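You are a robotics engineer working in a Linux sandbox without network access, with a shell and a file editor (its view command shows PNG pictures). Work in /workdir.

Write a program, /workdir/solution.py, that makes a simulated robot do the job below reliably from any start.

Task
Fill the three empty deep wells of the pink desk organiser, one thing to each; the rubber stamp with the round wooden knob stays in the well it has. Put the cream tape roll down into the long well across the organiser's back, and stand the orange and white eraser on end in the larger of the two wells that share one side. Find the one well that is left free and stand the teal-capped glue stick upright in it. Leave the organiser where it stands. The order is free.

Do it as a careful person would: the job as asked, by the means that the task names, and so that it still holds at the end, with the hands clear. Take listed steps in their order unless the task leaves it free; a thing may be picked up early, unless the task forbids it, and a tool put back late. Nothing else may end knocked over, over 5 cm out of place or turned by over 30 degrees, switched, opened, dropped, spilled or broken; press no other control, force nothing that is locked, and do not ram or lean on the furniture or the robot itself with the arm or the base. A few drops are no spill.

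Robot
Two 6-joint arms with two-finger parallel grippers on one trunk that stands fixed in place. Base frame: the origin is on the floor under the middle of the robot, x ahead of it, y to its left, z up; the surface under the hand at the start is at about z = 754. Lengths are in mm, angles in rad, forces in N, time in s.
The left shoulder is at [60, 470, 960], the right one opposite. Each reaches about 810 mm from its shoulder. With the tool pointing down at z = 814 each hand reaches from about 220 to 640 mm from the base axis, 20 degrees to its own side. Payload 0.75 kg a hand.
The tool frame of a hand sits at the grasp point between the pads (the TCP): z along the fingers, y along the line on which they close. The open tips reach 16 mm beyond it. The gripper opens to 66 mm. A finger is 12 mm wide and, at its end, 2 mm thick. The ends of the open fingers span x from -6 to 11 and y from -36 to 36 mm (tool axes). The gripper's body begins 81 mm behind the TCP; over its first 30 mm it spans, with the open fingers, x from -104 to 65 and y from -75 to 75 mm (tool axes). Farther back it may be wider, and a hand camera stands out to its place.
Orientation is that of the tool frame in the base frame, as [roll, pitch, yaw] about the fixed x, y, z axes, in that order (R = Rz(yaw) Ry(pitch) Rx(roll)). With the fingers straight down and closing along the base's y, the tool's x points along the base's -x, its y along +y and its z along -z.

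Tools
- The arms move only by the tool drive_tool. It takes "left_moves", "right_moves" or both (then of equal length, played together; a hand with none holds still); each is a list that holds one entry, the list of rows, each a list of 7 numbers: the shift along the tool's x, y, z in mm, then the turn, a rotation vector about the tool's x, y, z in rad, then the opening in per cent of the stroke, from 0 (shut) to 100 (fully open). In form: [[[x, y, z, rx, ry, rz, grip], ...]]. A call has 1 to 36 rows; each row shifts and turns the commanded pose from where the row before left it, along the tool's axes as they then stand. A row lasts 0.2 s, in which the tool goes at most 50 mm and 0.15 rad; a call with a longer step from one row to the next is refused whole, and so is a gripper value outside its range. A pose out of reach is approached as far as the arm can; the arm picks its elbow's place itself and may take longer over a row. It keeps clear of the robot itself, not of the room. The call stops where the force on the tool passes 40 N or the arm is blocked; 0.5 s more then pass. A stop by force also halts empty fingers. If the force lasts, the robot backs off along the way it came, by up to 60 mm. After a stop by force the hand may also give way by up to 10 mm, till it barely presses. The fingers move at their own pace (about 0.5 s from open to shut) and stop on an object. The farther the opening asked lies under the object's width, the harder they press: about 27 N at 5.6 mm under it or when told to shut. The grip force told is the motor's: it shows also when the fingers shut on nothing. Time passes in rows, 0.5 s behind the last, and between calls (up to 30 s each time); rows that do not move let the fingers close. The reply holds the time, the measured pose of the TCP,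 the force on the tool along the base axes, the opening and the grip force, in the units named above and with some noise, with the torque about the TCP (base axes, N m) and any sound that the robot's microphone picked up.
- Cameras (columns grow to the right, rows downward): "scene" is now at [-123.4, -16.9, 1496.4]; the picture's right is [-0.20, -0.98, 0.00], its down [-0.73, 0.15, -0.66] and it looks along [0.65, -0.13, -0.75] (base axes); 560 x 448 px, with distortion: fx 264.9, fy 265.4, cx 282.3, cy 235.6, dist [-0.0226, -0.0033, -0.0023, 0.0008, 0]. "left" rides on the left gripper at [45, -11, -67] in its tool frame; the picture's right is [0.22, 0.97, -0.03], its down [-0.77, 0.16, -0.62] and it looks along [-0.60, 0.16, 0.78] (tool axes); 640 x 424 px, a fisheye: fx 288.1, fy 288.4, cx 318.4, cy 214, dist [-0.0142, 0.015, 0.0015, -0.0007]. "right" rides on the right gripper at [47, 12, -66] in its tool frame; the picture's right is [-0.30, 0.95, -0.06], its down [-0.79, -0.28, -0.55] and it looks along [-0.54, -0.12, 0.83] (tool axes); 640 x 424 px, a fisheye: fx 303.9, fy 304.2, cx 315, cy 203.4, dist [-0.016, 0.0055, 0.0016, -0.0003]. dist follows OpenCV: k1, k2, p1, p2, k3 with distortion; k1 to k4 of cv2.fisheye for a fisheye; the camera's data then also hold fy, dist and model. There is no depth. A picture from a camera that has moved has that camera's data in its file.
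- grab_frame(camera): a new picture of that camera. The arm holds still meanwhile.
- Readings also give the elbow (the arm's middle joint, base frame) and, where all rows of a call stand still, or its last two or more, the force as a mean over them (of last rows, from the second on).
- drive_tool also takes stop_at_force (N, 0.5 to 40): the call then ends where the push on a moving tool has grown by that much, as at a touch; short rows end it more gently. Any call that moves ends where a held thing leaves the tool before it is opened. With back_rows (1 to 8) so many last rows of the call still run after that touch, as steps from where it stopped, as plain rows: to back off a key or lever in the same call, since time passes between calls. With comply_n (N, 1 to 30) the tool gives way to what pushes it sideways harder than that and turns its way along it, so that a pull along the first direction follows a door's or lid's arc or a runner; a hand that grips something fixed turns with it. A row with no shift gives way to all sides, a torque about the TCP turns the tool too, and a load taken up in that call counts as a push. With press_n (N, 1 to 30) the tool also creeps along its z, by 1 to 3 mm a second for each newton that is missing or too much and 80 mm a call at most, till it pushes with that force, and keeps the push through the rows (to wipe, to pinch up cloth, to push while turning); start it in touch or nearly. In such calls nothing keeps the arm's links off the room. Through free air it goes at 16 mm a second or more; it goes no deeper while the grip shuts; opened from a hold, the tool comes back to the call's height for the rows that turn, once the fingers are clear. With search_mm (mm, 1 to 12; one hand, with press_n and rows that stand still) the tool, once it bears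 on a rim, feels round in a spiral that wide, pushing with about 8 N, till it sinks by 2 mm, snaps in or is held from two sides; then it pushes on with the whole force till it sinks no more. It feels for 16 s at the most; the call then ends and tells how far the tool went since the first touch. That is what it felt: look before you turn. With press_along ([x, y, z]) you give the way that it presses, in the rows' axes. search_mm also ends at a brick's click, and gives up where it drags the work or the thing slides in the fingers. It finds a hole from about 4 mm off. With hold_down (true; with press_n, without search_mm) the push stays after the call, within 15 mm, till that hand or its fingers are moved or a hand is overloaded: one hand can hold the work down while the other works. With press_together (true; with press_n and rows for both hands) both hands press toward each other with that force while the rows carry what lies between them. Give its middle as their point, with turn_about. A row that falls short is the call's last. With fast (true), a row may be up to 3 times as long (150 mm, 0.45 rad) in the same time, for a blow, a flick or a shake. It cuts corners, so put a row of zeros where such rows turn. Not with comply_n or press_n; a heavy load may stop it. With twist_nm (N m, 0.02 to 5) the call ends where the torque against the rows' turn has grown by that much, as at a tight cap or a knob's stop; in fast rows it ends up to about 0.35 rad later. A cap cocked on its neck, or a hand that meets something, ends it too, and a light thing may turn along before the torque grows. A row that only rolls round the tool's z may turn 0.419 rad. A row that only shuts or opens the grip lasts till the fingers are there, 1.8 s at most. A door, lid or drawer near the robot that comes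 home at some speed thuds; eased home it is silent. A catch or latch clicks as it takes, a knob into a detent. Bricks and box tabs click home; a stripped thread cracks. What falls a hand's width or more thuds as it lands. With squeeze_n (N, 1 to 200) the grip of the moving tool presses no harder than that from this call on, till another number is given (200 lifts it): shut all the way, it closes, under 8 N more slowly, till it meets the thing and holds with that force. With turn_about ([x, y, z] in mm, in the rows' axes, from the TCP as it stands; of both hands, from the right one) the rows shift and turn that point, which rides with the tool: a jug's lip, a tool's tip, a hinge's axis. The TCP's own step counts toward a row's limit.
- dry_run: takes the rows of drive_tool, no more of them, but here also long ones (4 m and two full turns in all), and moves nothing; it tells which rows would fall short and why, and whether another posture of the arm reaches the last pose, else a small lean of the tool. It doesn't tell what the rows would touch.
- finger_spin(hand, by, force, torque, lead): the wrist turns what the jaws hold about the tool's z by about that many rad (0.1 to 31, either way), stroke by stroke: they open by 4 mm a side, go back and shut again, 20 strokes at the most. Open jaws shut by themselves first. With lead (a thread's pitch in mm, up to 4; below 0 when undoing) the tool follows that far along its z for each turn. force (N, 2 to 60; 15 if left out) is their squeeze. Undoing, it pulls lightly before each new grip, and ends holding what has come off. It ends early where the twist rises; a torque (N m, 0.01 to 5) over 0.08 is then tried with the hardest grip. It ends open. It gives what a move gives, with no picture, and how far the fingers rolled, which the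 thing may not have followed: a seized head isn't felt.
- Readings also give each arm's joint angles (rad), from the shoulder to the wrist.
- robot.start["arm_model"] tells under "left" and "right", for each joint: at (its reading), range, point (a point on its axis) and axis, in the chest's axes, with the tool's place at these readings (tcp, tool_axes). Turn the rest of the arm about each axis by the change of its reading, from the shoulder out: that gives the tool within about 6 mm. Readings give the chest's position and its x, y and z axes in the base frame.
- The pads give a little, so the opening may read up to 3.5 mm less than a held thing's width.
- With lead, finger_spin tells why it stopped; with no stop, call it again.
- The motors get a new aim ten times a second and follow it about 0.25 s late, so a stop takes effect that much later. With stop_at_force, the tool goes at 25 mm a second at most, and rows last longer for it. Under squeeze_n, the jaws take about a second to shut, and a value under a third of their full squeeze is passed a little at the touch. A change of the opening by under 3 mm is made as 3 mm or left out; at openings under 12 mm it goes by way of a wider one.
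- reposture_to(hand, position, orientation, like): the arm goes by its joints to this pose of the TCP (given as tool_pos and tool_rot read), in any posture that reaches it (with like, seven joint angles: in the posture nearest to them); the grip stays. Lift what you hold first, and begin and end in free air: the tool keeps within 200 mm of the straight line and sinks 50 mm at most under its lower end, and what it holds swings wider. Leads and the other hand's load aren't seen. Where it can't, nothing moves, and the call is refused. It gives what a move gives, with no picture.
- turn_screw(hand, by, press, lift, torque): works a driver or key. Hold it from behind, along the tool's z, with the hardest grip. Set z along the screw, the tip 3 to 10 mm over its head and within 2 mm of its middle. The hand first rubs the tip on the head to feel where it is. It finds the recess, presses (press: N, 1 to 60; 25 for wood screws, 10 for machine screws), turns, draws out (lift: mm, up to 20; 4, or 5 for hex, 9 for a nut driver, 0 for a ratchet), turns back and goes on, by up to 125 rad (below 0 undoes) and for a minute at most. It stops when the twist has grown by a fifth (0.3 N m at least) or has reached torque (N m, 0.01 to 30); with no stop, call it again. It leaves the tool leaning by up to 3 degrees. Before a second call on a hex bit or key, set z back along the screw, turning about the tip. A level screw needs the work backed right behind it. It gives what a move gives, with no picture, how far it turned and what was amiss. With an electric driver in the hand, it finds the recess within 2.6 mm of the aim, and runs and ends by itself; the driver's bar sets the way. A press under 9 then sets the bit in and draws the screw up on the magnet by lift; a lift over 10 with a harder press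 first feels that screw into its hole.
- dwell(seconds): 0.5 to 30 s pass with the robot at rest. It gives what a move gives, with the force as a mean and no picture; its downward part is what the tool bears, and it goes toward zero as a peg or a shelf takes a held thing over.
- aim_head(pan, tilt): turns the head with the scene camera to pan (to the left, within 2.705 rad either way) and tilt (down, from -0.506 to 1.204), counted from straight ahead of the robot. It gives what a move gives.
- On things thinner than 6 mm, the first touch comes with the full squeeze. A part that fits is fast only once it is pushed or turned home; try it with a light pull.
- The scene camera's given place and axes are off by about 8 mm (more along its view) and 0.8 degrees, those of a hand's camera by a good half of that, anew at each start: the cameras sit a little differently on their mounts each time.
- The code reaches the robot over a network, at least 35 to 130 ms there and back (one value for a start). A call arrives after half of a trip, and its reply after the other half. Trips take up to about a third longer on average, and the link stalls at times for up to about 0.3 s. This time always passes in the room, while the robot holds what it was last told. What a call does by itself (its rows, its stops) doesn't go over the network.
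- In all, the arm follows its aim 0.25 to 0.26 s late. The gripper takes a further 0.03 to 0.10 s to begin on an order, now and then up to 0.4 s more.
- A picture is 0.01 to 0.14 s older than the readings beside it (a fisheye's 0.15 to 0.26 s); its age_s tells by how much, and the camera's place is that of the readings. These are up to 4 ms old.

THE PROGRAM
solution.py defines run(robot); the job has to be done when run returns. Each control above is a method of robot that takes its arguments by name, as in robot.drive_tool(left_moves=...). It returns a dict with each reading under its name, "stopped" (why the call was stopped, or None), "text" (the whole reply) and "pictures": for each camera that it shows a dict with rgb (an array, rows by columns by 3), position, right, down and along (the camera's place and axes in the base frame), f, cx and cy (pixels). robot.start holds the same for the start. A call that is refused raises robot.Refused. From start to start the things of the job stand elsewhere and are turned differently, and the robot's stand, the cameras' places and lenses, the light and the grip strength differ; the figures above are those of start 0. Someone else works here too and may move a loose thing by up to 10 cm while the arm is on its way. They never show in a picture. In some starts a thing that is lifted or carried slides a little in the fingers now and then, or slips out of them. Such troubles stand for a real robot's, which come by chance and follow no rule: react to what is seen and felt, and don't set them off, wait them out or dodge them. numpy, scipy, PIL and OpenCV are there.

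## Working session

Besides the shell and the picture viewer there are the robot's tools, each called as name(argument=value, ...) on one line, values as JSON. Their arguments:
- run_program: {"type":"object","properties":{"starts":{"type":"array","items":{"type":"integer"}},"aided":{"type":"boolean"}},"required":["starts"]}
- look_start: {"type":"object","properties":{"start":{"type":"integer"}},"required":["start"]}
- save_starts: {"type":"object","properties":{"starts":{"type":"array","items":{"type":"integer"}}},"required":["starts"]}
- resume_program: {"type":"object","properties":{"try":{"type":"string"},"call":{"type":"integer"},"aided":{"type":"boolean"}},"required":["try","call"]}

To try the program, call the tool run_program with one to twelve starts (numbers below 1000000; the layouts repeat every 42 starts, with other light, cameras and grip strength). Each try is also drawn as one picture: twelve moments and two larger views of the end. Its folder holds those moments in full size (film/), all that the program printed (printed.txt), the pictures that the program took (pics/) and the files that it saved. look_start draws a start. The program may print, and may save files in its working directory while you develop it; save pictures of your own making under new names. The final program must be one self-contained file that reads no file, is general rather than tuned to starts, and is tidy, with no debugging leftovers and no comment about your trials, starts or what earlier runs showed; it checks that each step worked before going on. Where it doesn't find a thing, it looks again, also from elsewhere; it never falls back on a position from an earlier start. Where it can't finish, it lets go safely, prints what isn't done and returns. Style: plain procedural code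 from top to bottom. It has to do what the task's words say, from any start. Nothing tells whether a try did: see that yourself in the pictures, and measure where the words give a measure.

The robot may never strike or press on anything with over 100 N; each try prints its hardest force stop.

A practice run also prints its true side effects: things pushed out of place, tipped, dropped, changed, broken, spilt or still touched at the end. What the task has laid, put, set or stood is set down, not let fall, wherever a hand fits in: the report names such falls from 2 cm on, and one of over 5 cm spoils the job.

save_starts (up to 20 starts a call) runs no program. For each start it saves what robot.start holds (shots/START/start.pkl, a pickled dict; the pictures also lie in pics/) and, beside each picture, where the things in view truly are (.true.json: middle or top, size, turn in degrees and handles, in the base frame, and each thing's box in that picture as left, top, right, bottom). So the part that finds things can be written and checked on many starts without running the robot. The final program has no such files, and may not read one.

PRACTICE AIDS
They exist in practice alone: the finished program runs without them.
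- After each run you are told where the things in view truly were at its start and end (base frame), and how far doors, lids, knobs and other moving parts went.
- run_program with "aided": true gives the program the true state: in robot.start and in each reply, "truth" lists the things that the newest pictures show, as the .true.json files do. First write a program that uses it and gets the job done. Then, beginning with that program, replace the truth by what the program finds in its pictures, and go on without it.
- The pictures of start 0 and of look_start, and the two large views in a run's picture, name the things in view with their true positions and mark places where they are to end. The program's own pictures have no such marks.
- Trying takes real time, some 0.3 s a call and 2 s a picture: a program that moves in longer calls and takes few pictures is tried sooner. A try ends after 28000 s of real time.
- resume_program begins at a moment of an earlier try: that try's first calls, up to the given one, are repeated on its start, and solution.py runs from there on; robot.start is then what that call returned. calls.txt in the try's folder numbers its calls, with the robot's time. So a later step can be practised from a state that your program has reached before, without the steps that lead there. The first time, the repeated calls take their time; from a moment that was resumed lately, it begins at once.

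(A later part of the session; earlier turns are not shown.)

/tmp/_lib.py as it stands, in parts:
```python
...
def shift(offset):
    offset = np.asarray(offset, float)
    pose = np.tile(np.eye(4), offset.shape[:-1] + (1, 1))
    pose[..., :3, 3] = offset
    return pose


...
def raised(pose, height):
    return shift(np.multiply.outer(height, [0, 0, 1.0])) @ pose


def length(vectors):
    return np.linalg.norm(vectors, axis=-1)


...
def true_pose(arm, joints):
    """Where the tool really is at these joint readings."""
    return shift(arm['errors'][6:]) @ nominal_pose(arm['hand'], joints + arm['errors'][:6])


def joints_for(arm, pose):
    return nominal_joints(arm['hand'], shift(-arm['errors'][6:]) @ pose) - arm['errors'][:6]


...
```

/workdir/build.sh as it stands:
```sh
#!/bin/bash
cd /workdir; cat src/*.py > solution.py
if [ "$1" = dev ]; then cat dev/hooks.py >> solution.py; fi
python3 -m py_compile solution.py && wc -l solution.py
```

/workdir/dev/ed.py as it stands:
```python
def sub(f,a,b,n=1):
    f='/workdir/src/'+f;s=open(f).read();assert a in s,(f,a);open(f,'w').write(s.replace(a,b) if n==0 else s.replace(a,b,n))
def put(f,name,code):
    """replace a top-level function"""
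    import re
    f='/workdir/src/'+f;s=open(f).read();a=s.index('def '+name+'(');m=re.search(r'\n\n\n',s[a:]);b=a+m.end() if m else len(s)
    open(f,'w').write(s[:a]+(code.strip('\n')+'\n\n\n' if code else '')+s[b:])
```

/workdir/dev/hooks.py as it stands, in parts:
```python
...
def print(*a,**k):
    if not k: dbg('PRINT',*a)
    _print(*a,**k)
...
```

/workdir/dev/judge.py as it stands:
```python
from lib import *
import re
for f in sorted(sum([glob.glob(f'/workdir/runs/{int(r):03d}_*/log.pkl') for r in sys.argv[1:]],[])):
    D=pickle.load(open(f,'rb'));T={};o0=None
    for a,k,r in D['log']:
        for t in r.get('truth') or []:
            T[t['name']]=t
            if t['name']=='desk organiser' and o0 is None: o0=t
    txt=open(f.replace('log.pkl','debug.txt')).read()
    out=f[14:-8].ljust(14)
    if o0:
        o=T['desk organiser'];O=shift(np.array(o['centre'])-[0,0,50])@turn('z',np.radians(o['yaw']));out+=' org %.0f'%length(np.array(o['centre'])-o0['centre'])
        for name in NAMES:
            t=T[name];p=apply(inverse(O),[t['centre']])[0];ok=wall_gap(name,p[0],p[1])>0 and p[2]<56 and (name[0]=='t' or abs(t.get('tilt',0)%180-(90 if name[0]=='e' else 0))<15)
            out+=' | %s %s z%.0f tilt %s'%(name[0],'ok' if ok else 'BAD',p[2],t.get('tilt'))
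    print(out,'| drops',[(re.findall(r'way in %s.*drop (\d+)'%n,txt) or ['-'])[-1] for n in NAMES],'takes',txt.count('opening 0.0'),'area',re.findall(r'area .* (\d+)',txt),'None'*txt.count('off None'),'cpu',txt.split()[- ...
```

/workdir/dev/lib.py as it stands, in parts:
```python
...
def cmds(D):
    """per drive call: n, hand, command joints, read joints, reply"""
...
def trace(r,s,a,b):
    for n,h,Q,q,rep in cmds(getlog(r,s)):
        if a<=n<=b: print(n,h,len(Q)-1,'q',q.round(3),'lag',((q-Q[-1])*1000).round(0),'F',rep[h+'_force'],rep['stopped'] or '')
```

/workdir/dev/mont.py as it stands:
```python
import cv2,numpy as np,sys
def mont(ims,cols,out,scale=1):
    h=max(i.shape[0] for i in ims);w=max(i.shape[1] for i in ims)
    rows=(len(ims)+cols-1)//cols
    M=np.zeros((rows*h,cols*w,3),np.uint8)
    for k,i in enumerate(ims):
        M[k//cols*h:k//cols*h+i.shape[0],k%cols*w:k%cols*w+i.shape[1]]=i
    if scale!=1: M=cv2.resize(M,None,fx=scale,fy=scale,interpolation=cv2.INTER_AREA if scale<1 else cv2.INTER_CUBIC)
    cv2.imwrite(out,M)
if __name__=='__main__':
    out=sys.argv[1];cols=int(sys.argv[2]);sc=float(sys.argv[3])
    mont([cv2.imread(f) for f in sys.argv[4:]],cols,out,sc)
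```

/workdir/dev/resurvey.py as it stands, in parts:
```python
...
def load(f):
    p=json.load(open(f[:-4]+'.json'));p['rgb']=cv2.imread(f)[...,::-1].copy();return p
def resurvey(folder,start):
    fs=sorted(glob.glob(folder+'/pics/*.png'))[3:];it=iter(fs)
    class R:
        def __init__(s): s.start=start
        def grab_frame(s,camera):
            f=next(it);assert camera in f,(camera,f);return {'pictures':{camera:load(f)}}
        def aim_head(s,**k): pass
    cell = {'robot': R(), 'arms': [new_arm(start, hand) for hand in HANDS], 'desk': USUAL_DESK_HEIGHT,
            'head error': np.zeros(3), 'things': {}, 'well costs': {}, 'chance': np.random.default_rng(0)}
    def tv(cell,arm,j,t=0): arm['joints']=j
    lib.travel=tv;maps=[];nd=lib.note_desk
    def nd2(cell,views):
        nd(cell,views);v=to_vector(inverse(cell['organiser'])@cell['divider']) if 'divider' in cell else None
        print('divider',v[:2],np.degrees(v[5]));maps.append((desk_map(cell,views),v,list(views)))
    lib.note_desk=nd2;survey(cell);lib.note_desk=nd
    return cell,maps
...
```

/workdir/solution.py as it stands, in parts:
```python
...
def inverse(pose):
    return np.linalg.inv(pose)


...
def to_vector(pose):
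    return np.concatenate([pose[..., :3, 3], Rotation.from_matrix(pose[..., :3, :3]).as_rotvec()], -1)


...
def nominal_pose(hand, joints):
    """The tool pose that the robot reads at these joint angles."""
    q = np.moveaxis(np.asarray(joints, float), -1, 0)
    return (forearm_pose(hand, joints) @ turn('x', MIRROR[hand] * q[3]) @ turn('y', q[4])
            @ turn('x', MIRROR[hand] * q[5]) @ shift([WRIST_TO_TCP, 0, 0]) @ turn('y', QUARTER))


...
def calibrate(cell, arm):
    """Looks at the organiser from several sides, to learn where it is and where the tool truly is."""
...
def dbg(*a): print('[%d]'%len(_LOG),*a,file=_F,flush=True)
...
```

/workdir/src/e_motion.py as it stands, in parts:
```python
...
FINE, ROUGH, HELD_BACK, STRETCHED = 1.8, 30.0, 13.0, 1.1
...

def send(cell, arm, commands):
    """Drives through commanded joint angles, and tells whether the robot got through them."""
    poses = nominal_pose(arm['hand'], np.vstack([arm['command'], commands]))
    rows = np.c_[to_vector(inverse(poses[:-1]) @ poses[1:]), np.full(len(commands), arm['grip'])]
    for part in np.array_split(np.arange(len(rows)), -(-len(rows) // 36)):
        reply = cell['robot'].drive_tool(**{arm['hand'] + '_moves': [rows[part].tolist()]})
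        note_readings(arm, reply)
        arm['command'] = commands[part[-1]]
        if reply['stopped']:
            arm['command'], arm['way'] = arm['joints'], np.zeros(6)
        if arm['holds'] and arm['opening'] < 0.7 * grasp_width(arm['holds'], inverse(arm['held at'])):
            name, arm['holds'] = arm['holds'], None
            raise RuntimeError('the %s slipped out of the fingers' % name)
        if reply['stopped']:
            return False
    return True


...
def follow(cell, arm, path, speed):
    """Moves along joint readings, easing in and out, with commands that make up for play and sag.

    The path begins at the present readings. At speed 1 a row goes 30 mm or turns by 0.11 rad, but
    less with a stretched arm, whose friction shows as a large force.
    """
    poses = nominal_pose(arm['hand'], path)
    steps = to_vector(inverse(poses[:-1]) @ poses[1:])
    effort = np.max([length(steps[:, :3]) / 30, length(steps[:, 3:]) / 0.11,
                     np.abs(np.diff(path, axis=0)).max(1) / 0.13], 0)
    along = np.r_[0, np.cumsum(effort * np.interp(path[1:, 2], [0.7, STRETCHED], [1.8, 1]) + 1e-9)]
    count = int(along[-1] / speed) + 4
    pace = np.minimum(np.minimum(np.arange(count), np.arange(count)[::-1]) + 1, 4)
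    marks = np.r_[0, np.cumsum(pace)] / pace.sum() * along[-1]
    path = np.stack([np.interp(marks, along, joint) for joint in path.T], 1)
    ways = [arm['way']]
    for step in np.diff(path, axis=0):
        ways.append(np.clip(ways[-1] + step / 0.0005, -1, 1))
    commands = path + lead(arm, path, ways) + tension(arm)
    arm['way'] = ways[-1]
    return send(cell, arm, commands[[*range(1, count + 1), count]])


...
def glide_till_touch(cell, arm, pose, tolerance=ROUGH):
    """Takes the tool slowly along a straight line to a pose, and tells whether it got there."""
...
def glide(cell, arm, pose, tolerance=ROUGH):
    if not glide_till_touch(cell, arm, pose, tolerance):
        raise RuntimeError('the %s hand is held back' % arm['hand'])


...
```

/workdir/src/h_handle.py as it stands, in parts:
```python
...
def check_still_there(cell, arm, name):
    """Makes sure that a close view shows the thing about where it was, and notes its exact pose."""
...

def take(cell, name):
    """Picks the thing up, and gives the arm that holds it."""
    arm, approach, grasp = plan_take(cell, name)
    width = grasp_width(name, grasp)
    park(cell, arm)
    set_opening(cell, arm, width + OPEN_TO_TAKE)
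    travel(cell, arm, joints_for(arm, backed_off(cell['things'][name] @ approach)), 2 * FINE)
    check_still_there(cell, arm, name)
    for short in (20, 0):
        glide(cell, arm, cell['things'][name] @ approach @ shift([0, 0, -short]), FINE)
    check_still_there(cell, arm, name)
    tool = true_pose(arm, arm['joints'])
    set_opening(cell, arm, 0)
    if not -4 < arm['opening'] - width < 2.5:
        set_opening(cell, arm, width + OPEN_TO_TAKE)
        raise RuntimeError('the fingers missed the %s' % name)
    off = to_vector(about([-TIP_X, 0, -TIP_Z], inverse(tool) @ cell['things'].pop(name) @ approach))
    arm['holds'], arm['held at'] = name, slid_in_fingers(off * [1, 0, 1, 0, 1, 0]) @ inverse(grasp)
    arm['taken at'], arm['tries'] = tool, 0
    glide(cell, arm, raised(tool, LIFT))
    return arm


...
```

```bash
cd /workdir/dev && export OMP_NUM_THREADS=1 && f=../runs/025_start2030/debug.txt; n=$(grep -n "HELD BACK" $f | head -1 | cut -d: -f1); sed -n "$((n-14)),$((n+16))p" $f | cut -c1-170; grep "plan take eraser" $f | awk '{print $5,$7}' | uniq -c; f=../runs/025_start2025/debug.txt; n=$(grep -n "HELD BACK" $f | head -1 | cut -d: -f1); sed -n "$((n-3)),$((n+3))p" $f | cut -c1-170
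```

```text
[100] seen eraser [495.  -13.5 762. ] up [ 0.  1. -0.] yaw -174 vs truth [10.6 -2.8 -0.2] 0.2s
[100] plan take eraser left lean 30 2.6s
[101] opening 42.0 -> 41.8 0.1 []
[103] track desk [-5.  -3.5 -3.   0.5] 0.06 sum -22
[103] PRINT Setback: the eraser has moved.
[104] opening 66.0 -> 65.5 0.1 []
[106] seen eraser [580.  -62.6 762. ] up [0. 1. 0.] yaw -172 vs truth [11.6 -0.9 -0.2] 0.3s
[106] plan take eraser right lean -40 1.2s
[126] calibrated right calls 20 res mm [3.7 1.9 2.6 3.8 1.  0.8 1.9] mrad [8.7 8.8 9.6 9.7 6.4 5.4 8.7] err [-10.7  -0.1   2.7  67.2 -28.3  -9.6   4.1   0.2   2.6] mount 
[128] seen eraser [569.7 -67.1 759.3] up [0. 1. 0.] yaw -173 vs truth [ 6.5  0.2 -0.2] 0.3s
[128] plan take eraser right lean 36 1.2s
[129] opening 42.0 -> 42.1 0.0 []
[132] track desk [-0.9  0.6  0.5  0.3] 0.80 sum 45
[133] glide right calls 1 err [-0.5 -1.6 -0.6] [-2.6  2.3  1.5] F [-13.9, -8.1, 5.2] z 34.7 push 1.7
[137] HELD BACK
[137] glide right calls 4 err [ 3.8 -2.2  3.6] [-7.4  5.  17.8] F [10.7, 1.2, 6.8] z 18.4 push 0.2
[137] PRINT Setback: the right hand is held back.
[139] glide right calls 2 err [0.6 0.2 1.9] [-6.3  0.2 -6.9] F [14.1, 5.6, -8.0] z 52.1 push 11.4
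[140] opening 66.0 -> 65.9 0.0 []
[142] seen eraser [569.8 -67.1 759.3] up [0. 1. 0.] yaw -172 vs truth [ 6.5  0.1 -0.2] 0.3s
[142] plan take eraser right lean 36 1.2s
[143] opening 42.0 -> 42.1 0.1 []
[146] track desk [-1.   0.7  0.   0.1] 0.78 sum 44
[148] glide right calls 2 err [ 0.8  0.7 -0.3] [-1.3 -3.2 -4.4] F [-21.9, -11.5, 3.9] z 34.6 push 1.8
[152] HELD BACK
[152] glide right calls 4 err [3.2 0.7 4.8] [-9.4 14.6  4.8] F [-1.4, -1.3, 3.3] z 18.3 push 1.9
[152] PRINT Setback: the right hand is held back.
[154] glide right calls 2 err [1.6 0.3 4.8] [-5.4 -1.  -8.6] F [1.5, 1.2, -8.2] z 53.1 push 9.9
[155] opening 66.0 -> 65.9 0.1 []
[157] seen eraser [570.1 -67.7 759.3] up [0. 1. 0.] yaw -173 vs truth [ 6.9 -0.5 -0.2] 0.2s
[157] plan take eraser right lean 36 1.2s
      1 left 30
      1 right -40
     29 right 36
      1 right -36
      1 left 10
[118] track wide [-0.1  0.3 -1.1 -0.5 -2.7 -0.3] 0.76 sum 33
[118] organiser off 0.1
[122] glide left calls 4 err [-0.1  0.7  0.8] [-4.8 -7.5 -5.5] F [13.4, -4.5, -5.6] z 114.4 push 11.5
[124] HELD BACK
[124] glide left calls 2 err [ 6.6 -1.9 17.4] [ -5.2 -34.4   2.9] F [-22.5, 4.9, 0.5] z 102.4 push 5.8
[125] opening 19.5 -> 19.1 0.2 []
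[126] glide left calls 1 err [-2.2  0.2 -1.5] [3.7 4.  2.2] F [-1.3, 0.9, -8.3] z 168.5 push 2.9
```

```bash
cd /workdir/dev && export OMP_NUM_THREADS=1 && python - <<'E'
from lib import *
trace(25,2030,132,139);trace(25,2030,148,152)
trace(25,2025,119,126)
E
grep -h calibrated ../runs/025_start2030/debug.txt | cut -c1-230; grep -h calibrated ../runs/02[045]_*/debug.txt | python -c "
import sys,re,numpy as np
R=[]
for l in sys.stdin:
    a=re.findall(r'\[([^\]]*)\]',l);R.append([np.mean([float(x) for x in a[1].split()]),np.mean([float(x) for x in a[2].split()])]+[float(x) for x in a[3].split()])
R=np.array(R);np.set_printoptions(suppress=True,precision=1,linewidth=200);print(len(R),np.sort(R[:,0])[-8:],np.median(R,0));print(R.std(0))"
```

```text
133 right 9 q [0.456 0.995 1.008 0.626 0.968 1.495] lag [ -4. -11.  14. -16.  -1.   6.] F [-13.9, -8.1, 5.2] 
134 right 8 q [0.47  1.052 0.937 0.625 0.968 1.514] lag [-11. -13.  11.  -5.   3.  -5.] F [-22.4, -14.4, 9.0] 
135 right 5 q [0.471 1.056 0.926 0.614 0.973 1.528] lag [-16. -15.   0. -11.   8.   8.] F [-2.9, -7.7, 11.4] 
136 right 5 q [0.47  1.054 0.932 0.619 0.968 1.528] lag [-23. -17. -17.  -5.  10.   9.] F [17.3, -0.1, 12.2] 
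137 right 6 q [0.47  1.053 0.933 0.621 0.968 1.533] lag [ -4. -10.   3. -11.  -1.   5.] F [10.7, 1.2, 6.8] 
138 right 10 q [0.471 1.019 0.935 0.6   1.015 1.57 ] lag [ -3.  43.   1. -10.   1.   3.] F [10.2, 5.1, -8.5] 
139 right 6 q [0.471 0.992 0.943 0.599 1.001 1.566] lag [-3. 37.  9. -4. -2. -1.] F [14.1, 5.6, -8.0] 
148 right 5 q [0.46  1.005 0.983 0.613 0.979 1.505] lag [ -1.  -8.  13. -18.  -4.  10.] F [-21.9, -11.5, 3.9] 
149 right 8 q [0.472 1.048 0.941 0.618 0.973 1.511] lag [ -6. -17.  17. -17.   3.  -3.] F [-20.0, -13.6, 9.4] 
150 right 5 q [0.471 1.052 0.937 0.622 0.971 1.512] lag [-12. -20.  12. -13.  12.  -3.] F [-17.5, -13.4, 12.8] 
151 right 5 q [0.472 1.052 0.937 0.627 0.962 1.515] lag [-16. -26.  13.  -8.   6.   0.] F [-9.4, -10.6, 14.0] 
152 right 6 q [0.472 1.055 0.931 0.633 0.967 1.515] lag [ -1.  -5.   6. -12.   1.   4.] F [-1.4, -1.3, 3.3] 
119 left 10 q [ 0.279  0.903  0.934  0.437  0.766 -0.698] lag [ -3.   7. -19.  13.  14.  -4.] F [3.6, -1.9, 4.3] 
120 left 5 q [ 0.279  0.904  0.941  0.435  0.762 -0.699] lag [  2.  47. -18.  12.  11.  -5.] F [28.6, -8.2, -4.5] 
121 left 5 q [ 0.278  0.903  0.943  0.43   0.769 -0.694] lag [  1.  53. -16.   6.  18.   0.] F [-2.1, -0.3, -8.3] 
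122 left 5 q [ 0.278  0.891  0.95   0.437  0.755 -0.695] lag [ 1. 49. -9.  4. 11. -1.] F [13.4, -4.5, -5.6] 
123 left 7 q [ 0.277  0.903  0.932  0.446  0.747 -0.706] lag [ -2.   1. -11.   6.  11.   5.] F [-10.1, 2.5, 3.7] 
124 left 6 q [ 0.276  0.905  0.919  0.454  0.75  -0.711] lag [ -1.  14. -12.  12.  15.  -6.] F [-22.5, 4.9, 0.5] 
125 left 3 q [ 0.276  0.905  0.916  0.447  0.753 -0.702] lag [ -2.  15. -15.   5.  17.   3.] F [-20.9, 5.7, -0.3] 
126 left 14 q [ 0.278  0.84   0.866  0.384  0.891 -0.624] lag [ -4.  45.   1.  13.   5. -10.] F [-1.3, 0.9, -8.3] 
[20] calibrated left calls 16 res mm [0.2 0.7 1.2 1.  3.9 2.1 0.5] mrad [ 3.3  5.6  6.8  6.5 12.6  8.6  2.1] err [  0.   -0.4   5.6 -74.2 -25.7  27.6  -0.   -0.   -0. ] mount [ 1.8 -1.2 -7.2] 1.6s
[126] calibrated right calls 20 res mm [3.7 1.9 2.6 3.8 1.  0.8 1.9] mrad [8.7 8.8 9.6 9.7 6.4 5.4 8.7] err [-10.7  -0.1   2.7  67.2 -28.3  -9.6   4.1   0.2   2.6] mount [ 1.5 -1.1  1.4] 2.2s
66 [1.4 1.5 1.5 1.6 1.7 1.8 2.  2.2] [ 0.9  5.3  0.   2.2  1.   2.1 -2.8 -6.5  0.   0.   0. ]
[ 0.3  1.4  9.7  3.6  6.1 47.4 25.2 36.3  1.7  1.4  0.6]
```

```bash
cd /workdir/dev && python - <<'E'
from ed import *
sub('h_handle.py',"""def take(cell, name):""",'''def reach_round(cell, arm, name, approach):
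    """Takes the open fingers round the thing. Where they meet the desk early, it lies that much higher."""
    glide(cell, arm, cell['things'][name] @ approach @ shift([0, 0, -20]), FINE)
    if not glide_till_touch(cell, arm, cell['things'][name] @ approach, FINE):
        early = (true_pose(arm, arm['joints']) - cell['things'][name] @ approach)[2, 3]
        cell['things'][name] = raised(cell['things'][name], np.clip(early + 1, 0, 7))
        check_still_there(cell, arm, name)
        glide(cell, arm, cell['things'][name] @ approach, FINE)


def take(cell, name):''')
sub('h_handle.py',"""    for short in (20, 0):
        glide(cell, arm, cell['things'][name] @ approach @ shift([0, 0, -short]), FINE)
""","""    reach_round(cell, arm, name, approach)
""")
sub('e_motion.py',"""    if not glide_till_touch(cell, arm, pose, tolerance):
        raise""","""    if not glide_till_touch(cell, arm, pose, tolerance):
        arm['missed goals'].append(joints_for(arm, pose))
        raise""")
E
cd .. && bash build.sh dev
```

```text
1778 solution.py
```

run_program(starts=[2030,2032,2033,2034,2035,2036,2037,2038,2039,2040,2041,2042], aided=true)

```text
start 2030: the program ran to its end; ended at 320 s after 140 calls; force stops 0; side effects: none; picture: runs/026_start2030/film.png
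truly, at the start (base frame, mm): tape roll middle [430.0, 211.0, 766.0], turned 142.0 degrees; glue stick middle [346.0, 265.0, 806.0], turned -28.0 degrees; pink organiser small well top [425.0, 404.0, 762.0], turned -59.0 degrees; eraser middle [479.0, -24.0, 764.0], turned 95.0 degrees; upper drawer of the pink organiser middle [480.0, 351.0, 814.0], slid to 0.0 (shut 0.0, open 72.0); desk organiser middle [508.0, 368.0, 808.0], turned -59.0 degrees; lower drawer of the pink organiser middle [480.0, 351.0, 775.0], slid to 0.0 (shut 0.0, open 72.0)
truly, at the end (base frame, mm): tape roll middle [557.0, 373.0, 787.0], turned -57.0 degrees; pink organiser long well top [550.0, 394.0, 762.0], turned -59.0 degrees; glue stick middle [426.0, 403.0, 810.0], turned 116.0 degrees; pink organiser small well top [426.0, 405.0, 762.0], turned -59.0 degrees; eraser middle [464.0, 432.0, 793.0], turned -155.0 degrees; pink organiser square well top [467.0, 430.0, 762.0], turned -59.0 degrees; upper drawer of the pink organiser middle [480.0, 352.0, 814.0], slid to 0.0 (shut 0.0, open 72.0); desk organiser middle [509.0, 369.0, 808.0], turned -59.0 degrees; lower drawer of the pink organiser middle [480.0, 352.0, 775.0], slid to 0.0 (shut 0.0, open 72.0); rubber stamp middle [527.0, 295.0, 801.0], turned 31.0 degrees
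truly, parts that move: upper drawer of the pink organiser slides from 0 (shut) to 72 (open) mm: 0 at the start, 0 to 0 on the way, 0 at the end; lower drawer of the pink organiser slides from 0 (shut) to 72 (open) mm: 0 at the start, 0 to 0 on the way, 0 at the end

start 2032: the program ran to its end; ended at 389 s after 167 calls; force stops 0; side effects: none; picture: runs/026_start2032/film.png
truly, at the start (base frame, mm): tape roll middle [260.0, 60.0, 758.0], turned -35.0 degrees; glue stick middle [440.0, 198.0, 799.0], turned 150.0 degrees; pink organiser small well top [485.0, 143.0, 754.0], turned -91.0 degrees; eraser middle [378.0, -191.0, 756.0], turned -173.0 degrees; upper drawer of the pink organiser middle [503.0, 69.0, 807.0], slid to 0.0 (shut 0.0, open 72.0); rubber stamp middle [514.0, -4.0, 793.0], turned -1.0 degrees; lower drawer of the pink organiser middle [503.0, 69.0, 767.0], slid to 0.0 (shut 0.0, open 72.0); desk organiser middle [537.0, 69.0, 800.0], turned -91.0 degrees
truly, at the end (base frame, mm): tape roll middle [588.0, 110.0, 780.0], turned 76.0 degrees; glue stick middle [484.0, 141.0, 803.0], turned 144.0 degrees; pink organiser small well top [486.0, 144.0, 754.0], turned -91.0 degrees; eraser middle [534.0, 145.0, 785.0], turned -14.0 degrees
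truly, parts that move: upper drawer of the pink organiser slides from 0 (shut) to 72 (open) mm: 0 at the start, 0 to 0 on the way, 0 at the end; lower drawer of the pink organiser slides from 0 (shut) to 72 (open) mm: 0 at the start, 0 to 0 on the way, 0 at the end
Setback: the tape roll has moved.

start 2033: the program ran to its end; ended at 416 s after 171 calls; force stops 0; side effects: none; picture: runs/026_start2033/film.png
truly, at the start (base frame, mm): tape roll middle [233.0, 14.0, 752.0], turned 2.0 degrees; pink organiser long well top [462.0, 125.0, 748.0], turned -66.0 degrees; glue stick middle [319.0, 260.0, 793.0], turned 53.0 degrees; pink organiser small well top [340.0, 152.0, 748.0], turned -66.0 degrees; eraser middle [257.0, -80.0, 750.0], turned 64.0 degrees; upper drawer of the pink organiser middle [387.0, 92.0, 800.0], slid to 0.0 (shut 0.0, open 72.0); rubber stamp middle [427.0, 30.0, 787.0], turned 24.0 degrees; desk organiser middle [418.0, 106.0, 794.0], turned -66.0 degrees; lower drawer of the pink organiser middle [387.0, 92.0, 761.0], slid to 0.0 (shut 0.0, open 72.0); printed sheet middle [624.0, -175.0, 745.0], its own corners [[461.0, -94.0, 744.0], [494.0, -302.0, 746.0], [787.0, -254.0, 753.0], [755.0, -48.0, 744.0]], 100% lying open
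truly, at the end (base frame, mm): tape roll middle [472.0, 105.0, 773.0], turned -41.0 degrees; pink organiser long well top [461.0, 126.0, 748.0], turned -66.0 degrees; glue stick middle [338.0, 156.0, 797.0], turned 74.0 degrees; pink organiser small well top [339.0, 152.0, 748.0], turned -66.0 degrees; eraser middle [382.0, 172.0, 779.0], turned -163.0 degrees
truly, parts that move: upper drawer of the pink organiser slides from 0 (shut) to 72 (open) mm: 0 at the start, 0 to 0 on the way, 0 at the end; lower drawer of the pink organiser slides from 0 (shut) to 72 (open) mm: 0 at the start, 0 to 0 on the way, 0 at the end

start 2034: the program ran to its end; ended at 503 s after 208 calls; force stops 0; side effects: none; picture: runs/026_start2034/film.png
truly, at the start (base frame, mm): tape roll middle [311.0, 135.0, 756.0], turned -149.0 degrees; glue stick middle [220.0, 96.0, 797.0], turned -32.0 degrees; pink organiser small well top [414.0, 141.0, 752.0], turned -99.0 degrees; eraser middle [263.0, -166.0, 754.0], turned 68.0 degrees; rubber stamp middle [421.0, -8.0, 791.0], turned -9.0 degrees; upper drawer of the pink organiser middle [421.0, 66.0, 804.0], slid to 0.0 (shut 0.0, open 72.0); desk organiser middle [454.0, 60.0, 798.0], turned -99.0 degrees; lower drawer of the pink organiser middle [421.0, 66.0, 765.0], slid to 0.0 (shut 0.0, open 72.0); printed sheet middle [537.0, -352.0, 749.0], its own corners [[383.0, -255.0, 748.0], [394.0, -464.0, 750.0], [690.0, -448.0, 757.0], [680.0, -239.0, 748.0]], 100% lying open
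truly, at the end (base frame, mm): tape roll middle [517.0, 94.0, 777.0], turned -86.0 degrees; pink organiser long well top [503.0, 57.0, 752.0], turned -98.0 degrees; glue stick middle [416.0, 141.0, 801.0], turned -144.0 degrees; pink organiser small well top [414.0, 144.0, 752.0], turned -98.0 degrees; eraser middle [460.0, 137.0, 783.0], turned 158.0 degrees
truly, parts that move: upper drawer of the pink organiser slides from 0 (shut) to 72 (open) mm: 0 at the start, 0 to 0 on the way, 0 at the end; lower drawer of the pink organiser slides from 0 (shut) to 72 (open) mm: 0 at the start, 0 to 0 on the way, 0 at the end
Setback: the tape roll has moved.
Setback: the tape roll slid in the fingers.

start 2035: the program ran to its end; ended at 405 s after 172 calls; force stops 0; side effects: none; picture: runs/026_start2035/film.png
truly, at the start (base frame, mm): tape roll middle [215.0, -32.0, 753.0], turned 178.0 degrees; glue stick middle [292.0, 68.0, 794.0], turned 76.0 degrees; pink organiser small well top [452.0, 21.0, 749.0], turned -97.0 degrees; eraser middle [260.0, -213.0, 751.0], turned 145.0 degrees; upper drawer of the pink organiser middle [461.0, -54.0, 802.0], slid to 0.0 (shut 0.0, open 72.0); rubber stamp middle [463.0, -128.0, 788.0], turned -7.0 degrees; desk organiser middle [494.0, -58.0, 795.0], turned -97.0 degrees; lower drawer of the pink organiser middle [461.0, -54.0, 762.0], slid to 0.0 (shut 0.0, open 72.0); printed sheet middle [577.0, -319.0, 746.0], its own corners [[432.0, -210.0, 746.0], [425.0, -420.0, 747.0], [722.0, -428.0, 754.0], [729.0, -219.0, 746.0]], 100% lying open
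truly, at the end (base frame, mm): tape roll middle [549.0, -94.0, 774.0], turned -94.0 degrees; pink organiser long well top [543.0, -65.0, 749.0], turned -97.0 degrees; glue stick middle [453.0, 23.0, 798.0], turned 59.0 degrees; pink organiser small well top [452.0, 20.0, 749.0], turned -97.0 degrees; eraser middle [502.0, 10.0, 780.0], turned -13.0 degrees
truly, parts that move: upper drawer of the pink organiser slides from 0 (shut) to 72 (open) mm: 0 at the start, 0 to 0 on the way, 0 at the end; lower drawer of the pink organiser slides from 0 (shut) to 72 (open) mm: 0 at the start, 0 to 0 on the way, 0 at the end

start 2036: the program ran to its end; ended at 416 s after 176 calls; force stops 0; side effects: none; picture: runs/026_start2036/film.png
truly, at the start (base frame, mm): tape roll middle [357.0, 62.0, 762.0], turned -166.0 degrees; glue stick middle [316.0, 183.0, 802.0], turned 129.0 degrees; pink organiser small well top [417.0, 182.0, 758.0], turned -67.0 degrees; eraser middle [339.0, -53.0, 759.0], turned -60.0 degrees; upper drawer of the pink organiser middle [463.0, 121.0, 810.0], slid to 0.0 (shut 0.0, open 72.0); desk organiser middle [494.0, 134.0, 804.0], turned -67.0 degrees; lower drawer of the pink organiser middle [463.0, 121.0, 770.0], slid to 0.0 (shut 0.0, open 72.0); rubber stamp middle [502.0, 58.0, 797.0], turned 23.0 degrees
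truly, at the end (base frame, mm): tape roll middle [523.0, 197.0, 783.0], turned -41.0 degrees; pink organiser long well top [537.0, 155.0, 758.0], turned -67.0 degrees; glue stick middle [416.0, 183.0, 806.0], turned 153.0 degrees; pink organiser small well top [416.0, 183.0, 758.0], turned -67.0 degrees; eraser middle [459.0, 202.0, 789.0], turned -172.0 degrees
truly, parts that move: upper drawer of the pink organiser slides from 0 (shut) to 72 (open) mm: 0 at the start, 0 to 0 on the way, 0 at the end; lower drawer of the pink organiser slides from 0 (shut) to 72 (open) mm: 0 at the start, 0 to 0 on the way, 0 at the end
Setback: the tape roll has moved.

start 2037: the program ran to its end; ended at 451 s after 187 calls; force stops 0; side effects: none; picture: runs/026_start2037/film.png
truly, at the start (base frame, mm): tape roll middle [336.0, -15.0, 757.0], turned 25.0 degrees; glue stick middle [408.0, 62.0, 798.0], turned -13.0 degrees; pink organiser small well top [503.0, 129.0, 753.0], turned -108.0 degrees; eraser middle [390.0, -106.0, 755.0], turned -50.0 degrees; rubber stamp middle [486.0, -20.0, 792.0], turned -18.0 degrees; upper drawer of the pink organiser middle [497.0, 53.0, 806.0], slid to 0.0 (shut 0.0, open 72.0); desk organiser middle [529.0, 43.0, 799.0], turned -108.0 degrees; lower drawer of the pink organiser middle [497.0, 53.0, 766.0], slid to 0.0 (shut 0.0, open 72.0)
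truly, at the end (base frame, mm): tape roll middle [595.0, 84.0, 779.0], turned 83.0 degrees; glue stick middle [505.0, 126.0, 802.0], turned 20.0 degrees; pink organiser small well top [499.0, 128.0, 753.0], turned -108.0 degrees; eraser middle [542.0, 114.0, 784.0], turned 144.0 degrees
truly, parts that move: upper drawer of the pink organiser slides from 0 (shut) to 72 (open) mm: 0 at the start, 0 to 0 on the way, 0 at the end; lower drawer of the pink organiser slides from 0 (shut) to 72 (open) mm: 0 at the start, 0 to 0 on the way, 0 at the end
Setback: the tape roll slid in the fingers.
Setback: the eraser slid in the fingers.

start 2038: the program ran to its end; ended at 321 s after 146 calls; force stops 0; side effects: none; picture: runs/026_start2038/film.png
truly, at the start (base frame, mm): tape roll middle [167.0, 748.0, 768.0], turned -176.0 degrees; glue stick middle [111.0, 812.0, 808.0], turned 82.0 degrees; pink organiser small well top [55.0, 937.0, 764.0], turned 9.0 degrees; eraser middle [429.0, 774.0, 765.0], turned 105.0 degrees; upper drawer of the pink organiser middle [125.0, 967.0, 816.0], slid to 0.0 (shut 0.0, open 72.0); desk organiser middle [120.0, 1000.0, 810.0], turned 9.0 degrees; lower drawer of the pink organiser middle [125.0, 967.0, 776.0], slid to 0.0 (shut 0.0, open 72.0); rubber stamp middle [195.0, 990.0, 803.0], turned 99.0 degrees
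truly, at the end (base frame, mm): tape roll middle [63.0, 1038.0, 789.0], turned 8.0 degrees; pink organiser long well top [113.0, 1049.0, 764.0], turned 8.0 degrees; glue stick middle [55.0, 938.0, 812.0], turned 20.0 degrees; pink organiser small well top [54.0, 939.0, 764.0], turned 8.0 degrees; eraser middle [47.0, 988.0, 795.0], turned -97.0 degrees
truly, parts that move: upper drawer of the pink organiser slides from 0 (shut) to 72 (open) mm: 0 at the start, 0 to 0 on the way, 0 at the end; lower drawer of the pink organiser slides from 0 (shut) to 72 (open) mm: 0 at the start, 0 to 0 on the way, 0 at the end

start 2039: the program ran to its end; ended at 418 s after 173 calls; force stops 0; side effects: none; picture: runs/026_start2039/film.png
truly, at the start (base frame, mm): tape roll middle [343.0, 50.0, 754.0], turned -10.0 degrees; glue stick middle [405.0, 187.0, 794.0], turned 76.0 degrees; pink organiser small well top [483.0, 13.0, 750.0], turned -88.0 degrees; eraser middle [232.0, -235.0, 751.0], turned -75.0 degrees; upper drawer of the pink organiser middle [504.0, -60.0, 802.0], slid to 0.0 (shut 0.0, open 72.0); rubber stamp middle [518.0, -133.0, 789.0], turned 2.0 degrees; desk organiser middle [538.0, -59.0, 796.0], turned -88.0 degrees; lower drawer of the pink organiser middle [504.0, -60.0, 762.0], slid to 0.0 (shut 0.0, open 72.0); printed sheet middle [512.0, -343.0, 746.0], its own corners [[371.0, -229.0, 746.0], [357.0, -439.0, 747.0], [653.0, -457.0, 754.0], [667.0, -248.0, 746.0]], 100% lying open
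truly, at the end (base frame, mm): tape roll middle [588.0, -83.0, 775.0], turned 71.0 degrees; glue stick middle [485.0, 12.0, 798.0], turned -11.0 degrees; pink organiser small well top [484.0, 13.0, 750.0], turned -89.0 degrees; eraser middle [540.0, 22.0, 781.0], turned 173.0 degrees; pink organiser square well top [531.0, 14.0, 750.0], turned -89.0 degrees
truly, parts that move: upper drawer of the pink organiser slides from 0 (shut) to 72 (open) mm: 0 at the start, 0 to 0 on the way, 0 at the end; lower drawer of the pink organiser slides from 0 (shut) to 72 (open) mm: 0 at the start, 0 to 0 on the way, 0 at the end

start 2040: the program ran to its end; ended at 339 s after 161 calls; force stops 0; side effects: none; picture: runs/026_start2040/film.png
truly, at the start (base frame, mm): tape roll middle [218.0, 711.0, 766.0], turned 92.0 degrees; glue stick middle [116.0, 796.0, 807.0], turned 132.0 degrees; pink organiser small well top [152.0, 877.0, 762.0], turned 3.0 degrees; eraser middle [351.0, 718.0, 764.0], turned -172.0 degrees
truly, at the end (base frame, mm): tape roll middle [253.0, 986.0, 787.0], turned -175.0 degrees; pink organiser long well top [219.0, 982.0, 762.0], turned 3.0 degrees; glue stick middle [153.0, 879.0, 811.0], turned -6.0 degrees; pink organiser small well top [151.0, 878.0, 762.0], turned 3.0 degrees; eraser middle [149.0, 925.0, 793.0], turned 90.0 degrees
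truly, parts that move: upper drawer of the pink organiser slides from 0 (shut) to 72 (open) mm: 0 at the start, 0 to 0 on the way, 0 at the end; lower drawer of the pink organiser slides from 0 (shut) to 72 (open) mm: 0 at the start, 0 to 0 on the way, 0 at the end
Setback: the tape roll is not where it was.

start 2041: the program ran to its end; ended at 347 s after 145 calls; force stops 0; side effects: none; picture: runs/026_start2041/film.png
truly, at the start (base frame, mm): tape roll middle [285.0, 160.0, 753.0], turned -140.0 degrees; glue stick middle [382.0, 113.0, 794.0], turned -30.0 degrees; pink organiser small well top [507.0, 183.0, 749.0], turned -106.0 degrees; eraser middle [336.0, -102.0, 751.0], turned 112.0 degrees; rubber stamp middle [496.0, 34.0, 788.0], turned -16.0 degrees; upper drawer of the pink organiser middle [505.0, 107.0, 802.0], slid to 0.0 (shut 0.0, open 72.0); lower drawer of the pink organiser middle [505.0, 107.0, 762.0], slid to 0.0 (shut 0.0, open 72.0); desk organiser middle [538.0, 98.0, 795.0], turned -106.0 degrees
truly, at the end (base frame, mm): tape roll middle [596.0, 125.0, 774.0], turned -81.0 degrees; pink organiser long well top [583.0, 86.0, 749.0], turned -106.0 degrees; glue stick middle [507.0, 186.0, 798.0], turned -43.0 degrees; pink organiser small well top [507.0, 185.0, 749.0], turned -106.0 degrees; eraser middle [549.0, 173.0, 780.0], turned 149.0 degrees
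truly, parts that move: upper drawer of the pink organiser slides from 0 (shut) to 72 (open) mm: 0 at the start, 0 to 0 on the way, 0 at the end; lower drawer of the pink organiser slides from 0 (shut) to 72 (open) mm: 0 at the start, 0 to 0 on the way, 0 at the end

start 2042: the program ran to its end; ended at 421 s after 196 calls; force stops 0; side effects: none; picture: runs/026_start2042/film.png
truly, at the start (base frame, mm): tape roll middle [273.0, 15.0, 764.0], turned -17.0 degrees; glue stick middle [296.0, 173.0, 805.0], turned 37.0 degrees; pink organiser small well top [428.0, 96.0, 760.0], turned -91.0 degrees; eraser middle [325.0, -40.0, 762.0], turned 173.0 degrees; upper drawer of the pink organiser middle [446.0, 23.0, 813.0], slid to 0.0 (shut 0.0, open 72.0); rubber stamp middle [457.0, -50.0, 799.0], turned -1.0 degrees; lower drawer of the pink organiser middle [446.0, 23.0, 773.0], slid to 0.0 (shut 0.0, open 72.0); desk organiser middle [480.0, 22.0, 806.0], turned -91.0 degrees
truly, at the end (base frame, mm): tape roll middle [523.0, 48.0, 785.0], turned -123.0 degrees; pink organiser long well top [526.0, 23.0, 760.0], turned -90.0 degrees; glue stick middle [425.0, 97.0, 809.0], turned 24.0 degrees; pink organiser small well top [426.0, 97.0, 760.0], turned -90.0 degrees; eraser middle [475.0, 97.0, 791.0], turned -13.0 degrees
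truly, parts that move: upper drawer of the pink organiser slides from 0 (shut) to 72 (open) mm: 0 at the start, 0 to 0 on the way, 0 at the end; lower drawer of the pink organiser slides from 0 (shut) to 72 (open) mm: 0 at the start, 0 to 0 on the way, 0 at the end
Setback: row 10 steps farther than a row can; nothing moved.
Setback: the eraser slipped out of the fingers.
```

```bash
cd /workdir/dev && export OMP_NUM_THREADS=1 && python judge.py 26; grep -c "HELD BACK" ../runs/026_*/debug.txt | grep -v ":0"; for d in ../runs/026_*; do grep -i divider $d/debug.txt | tail -1; done | tr '\n' ' '
```

```text
026_start2030  org 1 | g ok z52 tilt 0 | t ok z29 tilt 90 | e ok z35 tilt 90 | drops ['17', '19', '6'] takes 5 area ['502', '465', '146']  cpu 36.1
026_start2032  org 1 | g ok z53 tilt 0 | t ok z30 tilt 57 | e ok z35 tilt 90 | drops ['9', '44', '7'] takes 4 area ['488', '779', '128']  cpu 42.2
026_start2033  org 1 | g ok z53 tilt 0 | t ok z29 tilt 124 | e ok z35 tilt 90 | drops ['4', '19', '3'] takes 5 area ['486', '829', '156']  cpu 47.5
026_start2034  org 4 | g ok z53 tilt 0 | t ok z29 tilt 90 | e ok z35 tilt 90 | drops ['19', '27', '3'] takes 6 area ['479', '292', '149']  cpu 53.3
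026_start2035  org 2 | g ok z53 tilt 0 | t ok z29 tilt 90 | e ok z35 tilt 90 | drops ['7', '30', '14'] takes 5 area ['467', '383', '133']  cpu 45.3
026_start2036  org 2 | g ok z52 tilt 0 | t ok z29 tilt 60 | e ok z35 tilt 90 | drops ['3', '19', '2'] takes 5 area ['484', '518', '150']  cpu 48.3
026_start2037  org 3 | g ok z53 tilt 0 | t ok z30 tilt 90 | e ok z35 tilt 90 | drops ['7', '39', '13'] takes 5 area ['461', '280', '141']  cpu 44.7
026_start2038  org 2 | g ok z52 tilt 0 | t ok z29 tilt 90 | e ok z35 tilt 90 | drops ['15', '20', '3'] takes 5 area ['463', '379', '160']  cpu 27.6
026_start2039  org 1 | g ok z52 tilt 0 | t ok z29 tilt 90 | e ok z35 tilt 90 | drops ['16', '34', '24'] takes 5 area ['480', '582', '144']  cpu 37.3
026_start2040  org 1 | g ok z53 tilt 0 | t ok z29 tilt 90 | e ok z35 tilt 90 | drops ['3', '18', '3'] takes 5 area ['498', '483', '132']  cpu 27.8
026_start2041  org 2 | g ok z53 tilt 0 | t ok z29 tilt 52 | e ok z35 tilt 90 | drops ['3', '45', '12'] takes 4 area ['474', '661', '149']  cpu 36.1
026_start2042  org 3 | g ok z53 tilt 0 | t ok z29 tilt 90 | e ok z35 tilt 90 | drops ['5', '34', '3'] takes 7 area ['468', '615', '127']  cpu 46.5
[24] divider [-132.9 -102.2] 11.0 [24] divider [-187.4  -76.6] 2.0 [24] divider [-246.7   98.8] -17.5 [24] divider [-142.1 -101.2] 10.0 [23] divider [-309.2  -71.3] 3.0 [25] divider [-261.6   38.8] -15.5 [24] divider [-169.7 -105. ] 16.5 [29] divider [-167.4  -66.7] -2.0 [24] divider [-301.9 -109.1] -8.5 [29] divider [-200.6  -55.2] -5.0 [24] divider [-169.5 -123.2] 16.5 [23] divider [-276.6  -24. ] 6.5 
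```

```bash
cd /workdir/dev && export OMP_NUM_THREADS=1 && f=../runs/026_start2042/debug.txt; n=$(grep -n "steps farther" $f | head -1 | cut -d: -f1); sed -n "$((n-4)),$((n+2))p" $f | cut -c1-170; python - <<'E'
from lib import *
M=[]
for f in glob.glob('/workdir/runs/02[456]_*/log.pkl'):
    D=pickle.load(open(f,'rb'))
    for n,h,Q,q,rep in cmds(D):
        r=np.array(D['log'][n-1][1][h+'_moves'][0]);i=length(r[:,:3]).argmax();j=length(r[:,3:6]).argmax();M.append([length(r[i,:3]),length(r[j,3:6]),*np.diff(Q,axis=0)[j]])
M=np.array(M);print(np.sort(M[:,0])[-6:].round(1),np.sort(M[:,1])[-6:].round(3));print(M[np.argsort(M[:,1])[-3:]].round(3))
E
```

```text
[70] opening 53.5 -> 53.6 0.0 []
[71] opening 70.0 -> 65.6 0.0 []
[72] glide left calls 1 err [-0.1  2.9 -2. ] [ 3.8 -2.5  8. ] F [0.8, 2.0, -7.7] z 70.2 push 3.6
[73] glide left calls 1 err [-0.8  0.2 -2.1] [-2.1 -3.3  4.3] F [3.7, -6.2, -7.7] z 78.1 push 2.3
[73] PRINT Setback: row 10 steps farther than a row can; nothing moved.
[75] seen tape roll [315.  178.9 778.3] up [-0.  1. -0.] yaw 164 vs truth [ 2.1  2.2 -1. ] 0.1s
[75] plan take tape roll left lean -2 2.3s
[39.3 40.4 41.1 43.4 45.  45.1] [0.129 0.13  0.13  0.131 0.138 0.139]
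[[27.831  0.131 -0.022  0.038  0.021  0.052  0.048  0.035]
 [30.954  0.138 -0.004  0.102  0.006 -0.041 -0.005 -0.085]
 [24.605  0.139 -0.018 -0.034 -0.008  0.042 -0.084  0.019]]
```

```bash
cd /workdir/dev && python - <<'E'
from ed import *
sub('e_motion.py','''def send(cell, arm, commands):''','''def tool_steps(arm, path):
    """The tool's shift and turn, in its own axes, from each set of joint angles to the next."""
    poses = nominal_pose(arm['hand'], path)
    return to_vector(inverse(poses[:-1]) @ poses[1:])


def send(cell, arm, commands):''')
sub('e_motion.py',"""    poses = nominal_pose(arm['hand'], np.vstack([arm['command'], commands]))
    rows = np.c_[to_vector(inverse(poses[:-1]) @ poses[1:]), np.full(len(commands), arm['grip'])]
""","""    commands = np.vstack([arm['command'], commands])
    steps = tool_steps(arm, commands)
    too_long = np.flatnonzero((length(steps[:, :3]) > 42) | (length(steps[:, 3:]) > 0.135))
    commands = np.insert(commands, too_long + 1, (commands[too_long] + commands[too_long + 1]) / 2, 0)
    rows = np.c_[tool_steps(arm, commands), np.full(len(commands) - 1, arm['grip'])]
""")
sub('e_motion.py',"arm['command'] = commands[part[-1]]","arm['command'] = commands[part[-1] + 1]")
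sub('e_motion.py',"""    poses = nominal_pose(arm['hand'], path)
    steps = to_vector(inverse(poses[:-1]) @ poses[1:])
    effort""","""    steps = tool_steps(arm, path)
    effort""")
E
cd .. && sed -n '/^def tool_steps/,/^def lead/p' src/e_motion.py && bash build.sh dev && cat >> solution.py <<'E'
_take=take
def take(cell,name):
    if name=='glue stick' or _D.get('low'+name): return _take(cell,name)
    for a in cell['arms']:
        if a['doubt']: calibrate(cell,a)
    _D['low'+name]=1;dbg('LOWERED')
    for a in cell['arms']: a['errors'][8]+=6
    try: return _take(cell,name)
    finally:
        for a in cell['arms']: a['errors'][8]-=6
E
```

```text
def tool_steps(arm, path):
    """The tool's shift and turn, in its own axes, from each set of joint angles to the next."""
    poses = nominal_pose(arm['hand'], path)
    return to_vector(inverse(poses[:-1]) @ poses[1:])


def send(cell, arm, commands):
    """Drives through commanded joint angles, and tells whether the robot got through them."""
    commands = np.vstack([arm['command'], commands])
    steps = tool_steps(arm, commands)
    too_long = np.flatnonzero((length(steps[:, :3]) > 42) | (length(steps[:, 3:]) > 0.135))
    commands = np.insert(commands, too_long + 1, (commands[too_long] + commands[too_long + 1]) / 2, 0)
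    rows = np.c_[tool_steps(arm, commands), np.full(len(commands) - 1, arm['grip'])]
    for part in np.array_split(np.arange(len(rows)), -(-len(rows) // 36)):
        reply = cell['robot'].drive_tool(**{arm['hand'] + '_moves': [rows[part].tolist()]})
        note_readings(arm, reply)
        arm['command'] = commands[part[-1] + 1]
        if reply['stopped']:
            arm['command'], arm['way'] = arm['joints'], np.zeros(6)
        if arm['holds'] and arm['opening'] < 0.7 * grasp_width(arm['holds'], inverse(arm['held at'])):
            name, arm['holds'] = arm['holds'], None
            raise RuntimeError('the %s slipped out of the fingers' % name)
        if reply['stopped']:
            return False
    return True


def lead(arm, joints, ways):
1786 solution.py
```

run_program(starts=[2042,2043], aided=true)

```text
start 2042: the program ran to its end; ended at 434 s after 188 calls; force stops 0; side effects: none; picture: runs/027_start2042/film.png
truly, at the start (base frame, mm): tape roll middle [273.0, 15.0, 764.0], turned -17.0 degrees; glue stick middle [296.0, 173.0, 805.0], turned 37.0 degrees; pink organiser small well top [428.0, 96.0, 760.0], turned -91.0 degrees; eraser middle [325.0, -40.0, 762.0], turned 173.0 degrees; upper drawer of the pink organiser middle [446.0, 23.0, 813.0], slid to 0.0 (shut 0.0, open 72.0); rubber stamp middle [457.0, -50.0, 799.0], turned -1.0 degrees; lower drawer of the pink organiser middle [446.0, 23.0, 773.0], slid to 0.0 (shut 0.0, open 72.0); desk organiser middle [480.0, 22.0, 806.0], turned -91.0 degrees
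truly, at the end (base frame, mm): tape roll middle [527.0, 47.0, 786.0], turned 107.0 degrees; pink organiser long well top [528.0, 23.0, 760.0], turned -91.0 degrees; glue stick middle [430.0, 97.0, 809.0], turned 35.0 degrees; pink organiser small well top [429.0, 98.0, 760.0], turned -91.0 degrees; eraser middle [477.0, 96.0, 791.0], turned 167.0 degrees
truly, parts that move: upper drawer of the pink organiser slides from 0 (shut) to 72 (open) mm: 0 at the start, 0 to 0 on the way, 0 at the end; lower drawer of the pink organiser slides from 0 (shut) to 72 (open) mm: 0 at the start, 0 to 0 on the way, 0 at the end

start 2043: the program ran to its end; ended at 434 s after 182 calls; force stops 0; side effects: none; picture: runs/027_start2043/film.png
truly, at the start (base frame, mm): tape roll middle [460.0, -96.0, 750.0], turned 147.0 degrees; glue stick middle [301.0, 70.0, 790.0], turned 116.0 degrees; pink organiser small well top [564.0, -21.0, 746.0], turned -108.0 degrees; eraser middle [374.0, -167.0, 748.0], turned -37.0 degrees; upper drawer of the pink organiser middle [558.0, -96.0, 798.0], slid to 0.0 (shut 0.0, open 72.0); rubber stamp middle [546.0, -169.0, 785.0], turned -18.0 degrees; lower drawer of the pink organiser middle [558.0, -96.0, 759.0], slid to 0.0 (shut 0.0, open 72.0); desk organiser middle [590.0, -107.0, 792.0], turned -108.0 degrees
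truly, at the end (base frame, mm): tape roll middle [626.0, -149.0, 771.0], turned -128.0 degrees; glue stick middle [564.0, -21.0, 794.0], turned 31.0 degrees; pink organiser small well top [561.0, -20.0, 746.0], turned -109.0 degrees
truly, parts that move: upper drawer of the pink organiser slides from 0 (shut) to 72 (open) mm: 0 at the start, 0 to 0 on the way, 0 at the end; lower drawer of the pink organiser slides from 0 (shut) to 72 (open) mm: 0 at the start, 0 to 0 on the way, 0 at the end
```

```bash
cd /workdir/dev && export OMP_NUM_THREADS=1 && python judge.py 27; grep -h -A7 "HELD BACK" ../runs/027_*/debug.txt | cut -c1-130 | head -40
```

```text
027_start2042  org 1 | g ok z53 tilt 0 | t ok z30 tilt 90 | e ok z35 tilt 90 | drops ['5', '33', '3'] takes 6 area ['465', '448', '145']  cpu 42.2
027_start2043  org 3 | g ok z52 tilt 0 | t ok z29 tilt 90 | e ok z35 tilt 90 | drops ['16', '33', '32'] takes 5 area ['470', '472', '121']  cpu 38.9
[87] HELD BACK
[87] glide right calls 5 err [1.3 4.  2.7] [ 1.  -3.6  1.4] F [-5.2, -4.8, 4.7] z 18.9 push 2.0
[88] track desk [-0.2  0.3 -0.7  0. ] 0.63 sum 82
[92] glide right calls 4 err [ 0.2  0.3 -0.4] [-4.  -5.   8.8] F [-12.4, -18.7, 5.1] z 22.6 push 1.4
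[93] track desk [-0.1  0.   1.1 -0.2] 0.66 sum 87
[94] opening 0.0 -> 48.6 29.9 []
[95] glide right calls 1 err [-1.9 -2.1 -9.8] [ -9.6   0.2 -10.3] F [11.6, 18.5, -9.2] z 57.2 push 10.2
[96] track tight [ 0.2 -0.1  0.2  0.   0.2  0. ] 0.57 sum 62
```

```bash
cd /workdir && bash build.sh && grep -c -E "dbg|_LOG|open\(|truth" solution.py; awk 'length>120' solution.py; md5sum solution.py; cat > dev/sheet.py <<'E'
"""sheet.py run: the last hand picture of each try, cut round the organiser"""
import sys,glob,cv2,numpy as np
ims=[]
for d in sorted(glob.glob('/workdir/runs/%03d_*'%int(sys.argv[1]))):
    f=[f for f in sorted(glob.glob(d+'/pics/*.png')) if 'scene' not in f][-1];im=cv2.imread(f)
    r=im.astype(float)+8;m=(r[...,2]>1.3*r[...,1]).astype(np.uint8);n,l,s,c=cv2.connectedComponentsWithStats(m);x,y,w,h,_=s[1+s[1:,4].argmax()]
    k=int(max(w,h)+10);im=cv2.getRectSubPix(im,(k,k),(float(x+w/2),float(y+h/2)));im=cv2.resize(im,(360,360),interpolation=cv2.INTER_CUBIC)
    im=(255*(im/255.)**.65).astype(np.uint8);cv2.putText(im,d.split('start')[1],(4,18),0,.6,(255,0,0),2);ims.append(im)
ims+=[0*ims[0]]*(-len(ims)%4)
cv2.imwrite('/tmp/sheet.png',np.vstack([np.hstack(ims[i:i+4]) for i in range(0,len(ims),4)]))
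E
```

```text
1708 solution.py
0
3ae8739b487e6b15bbddc41c013e17fa  solution.py
```

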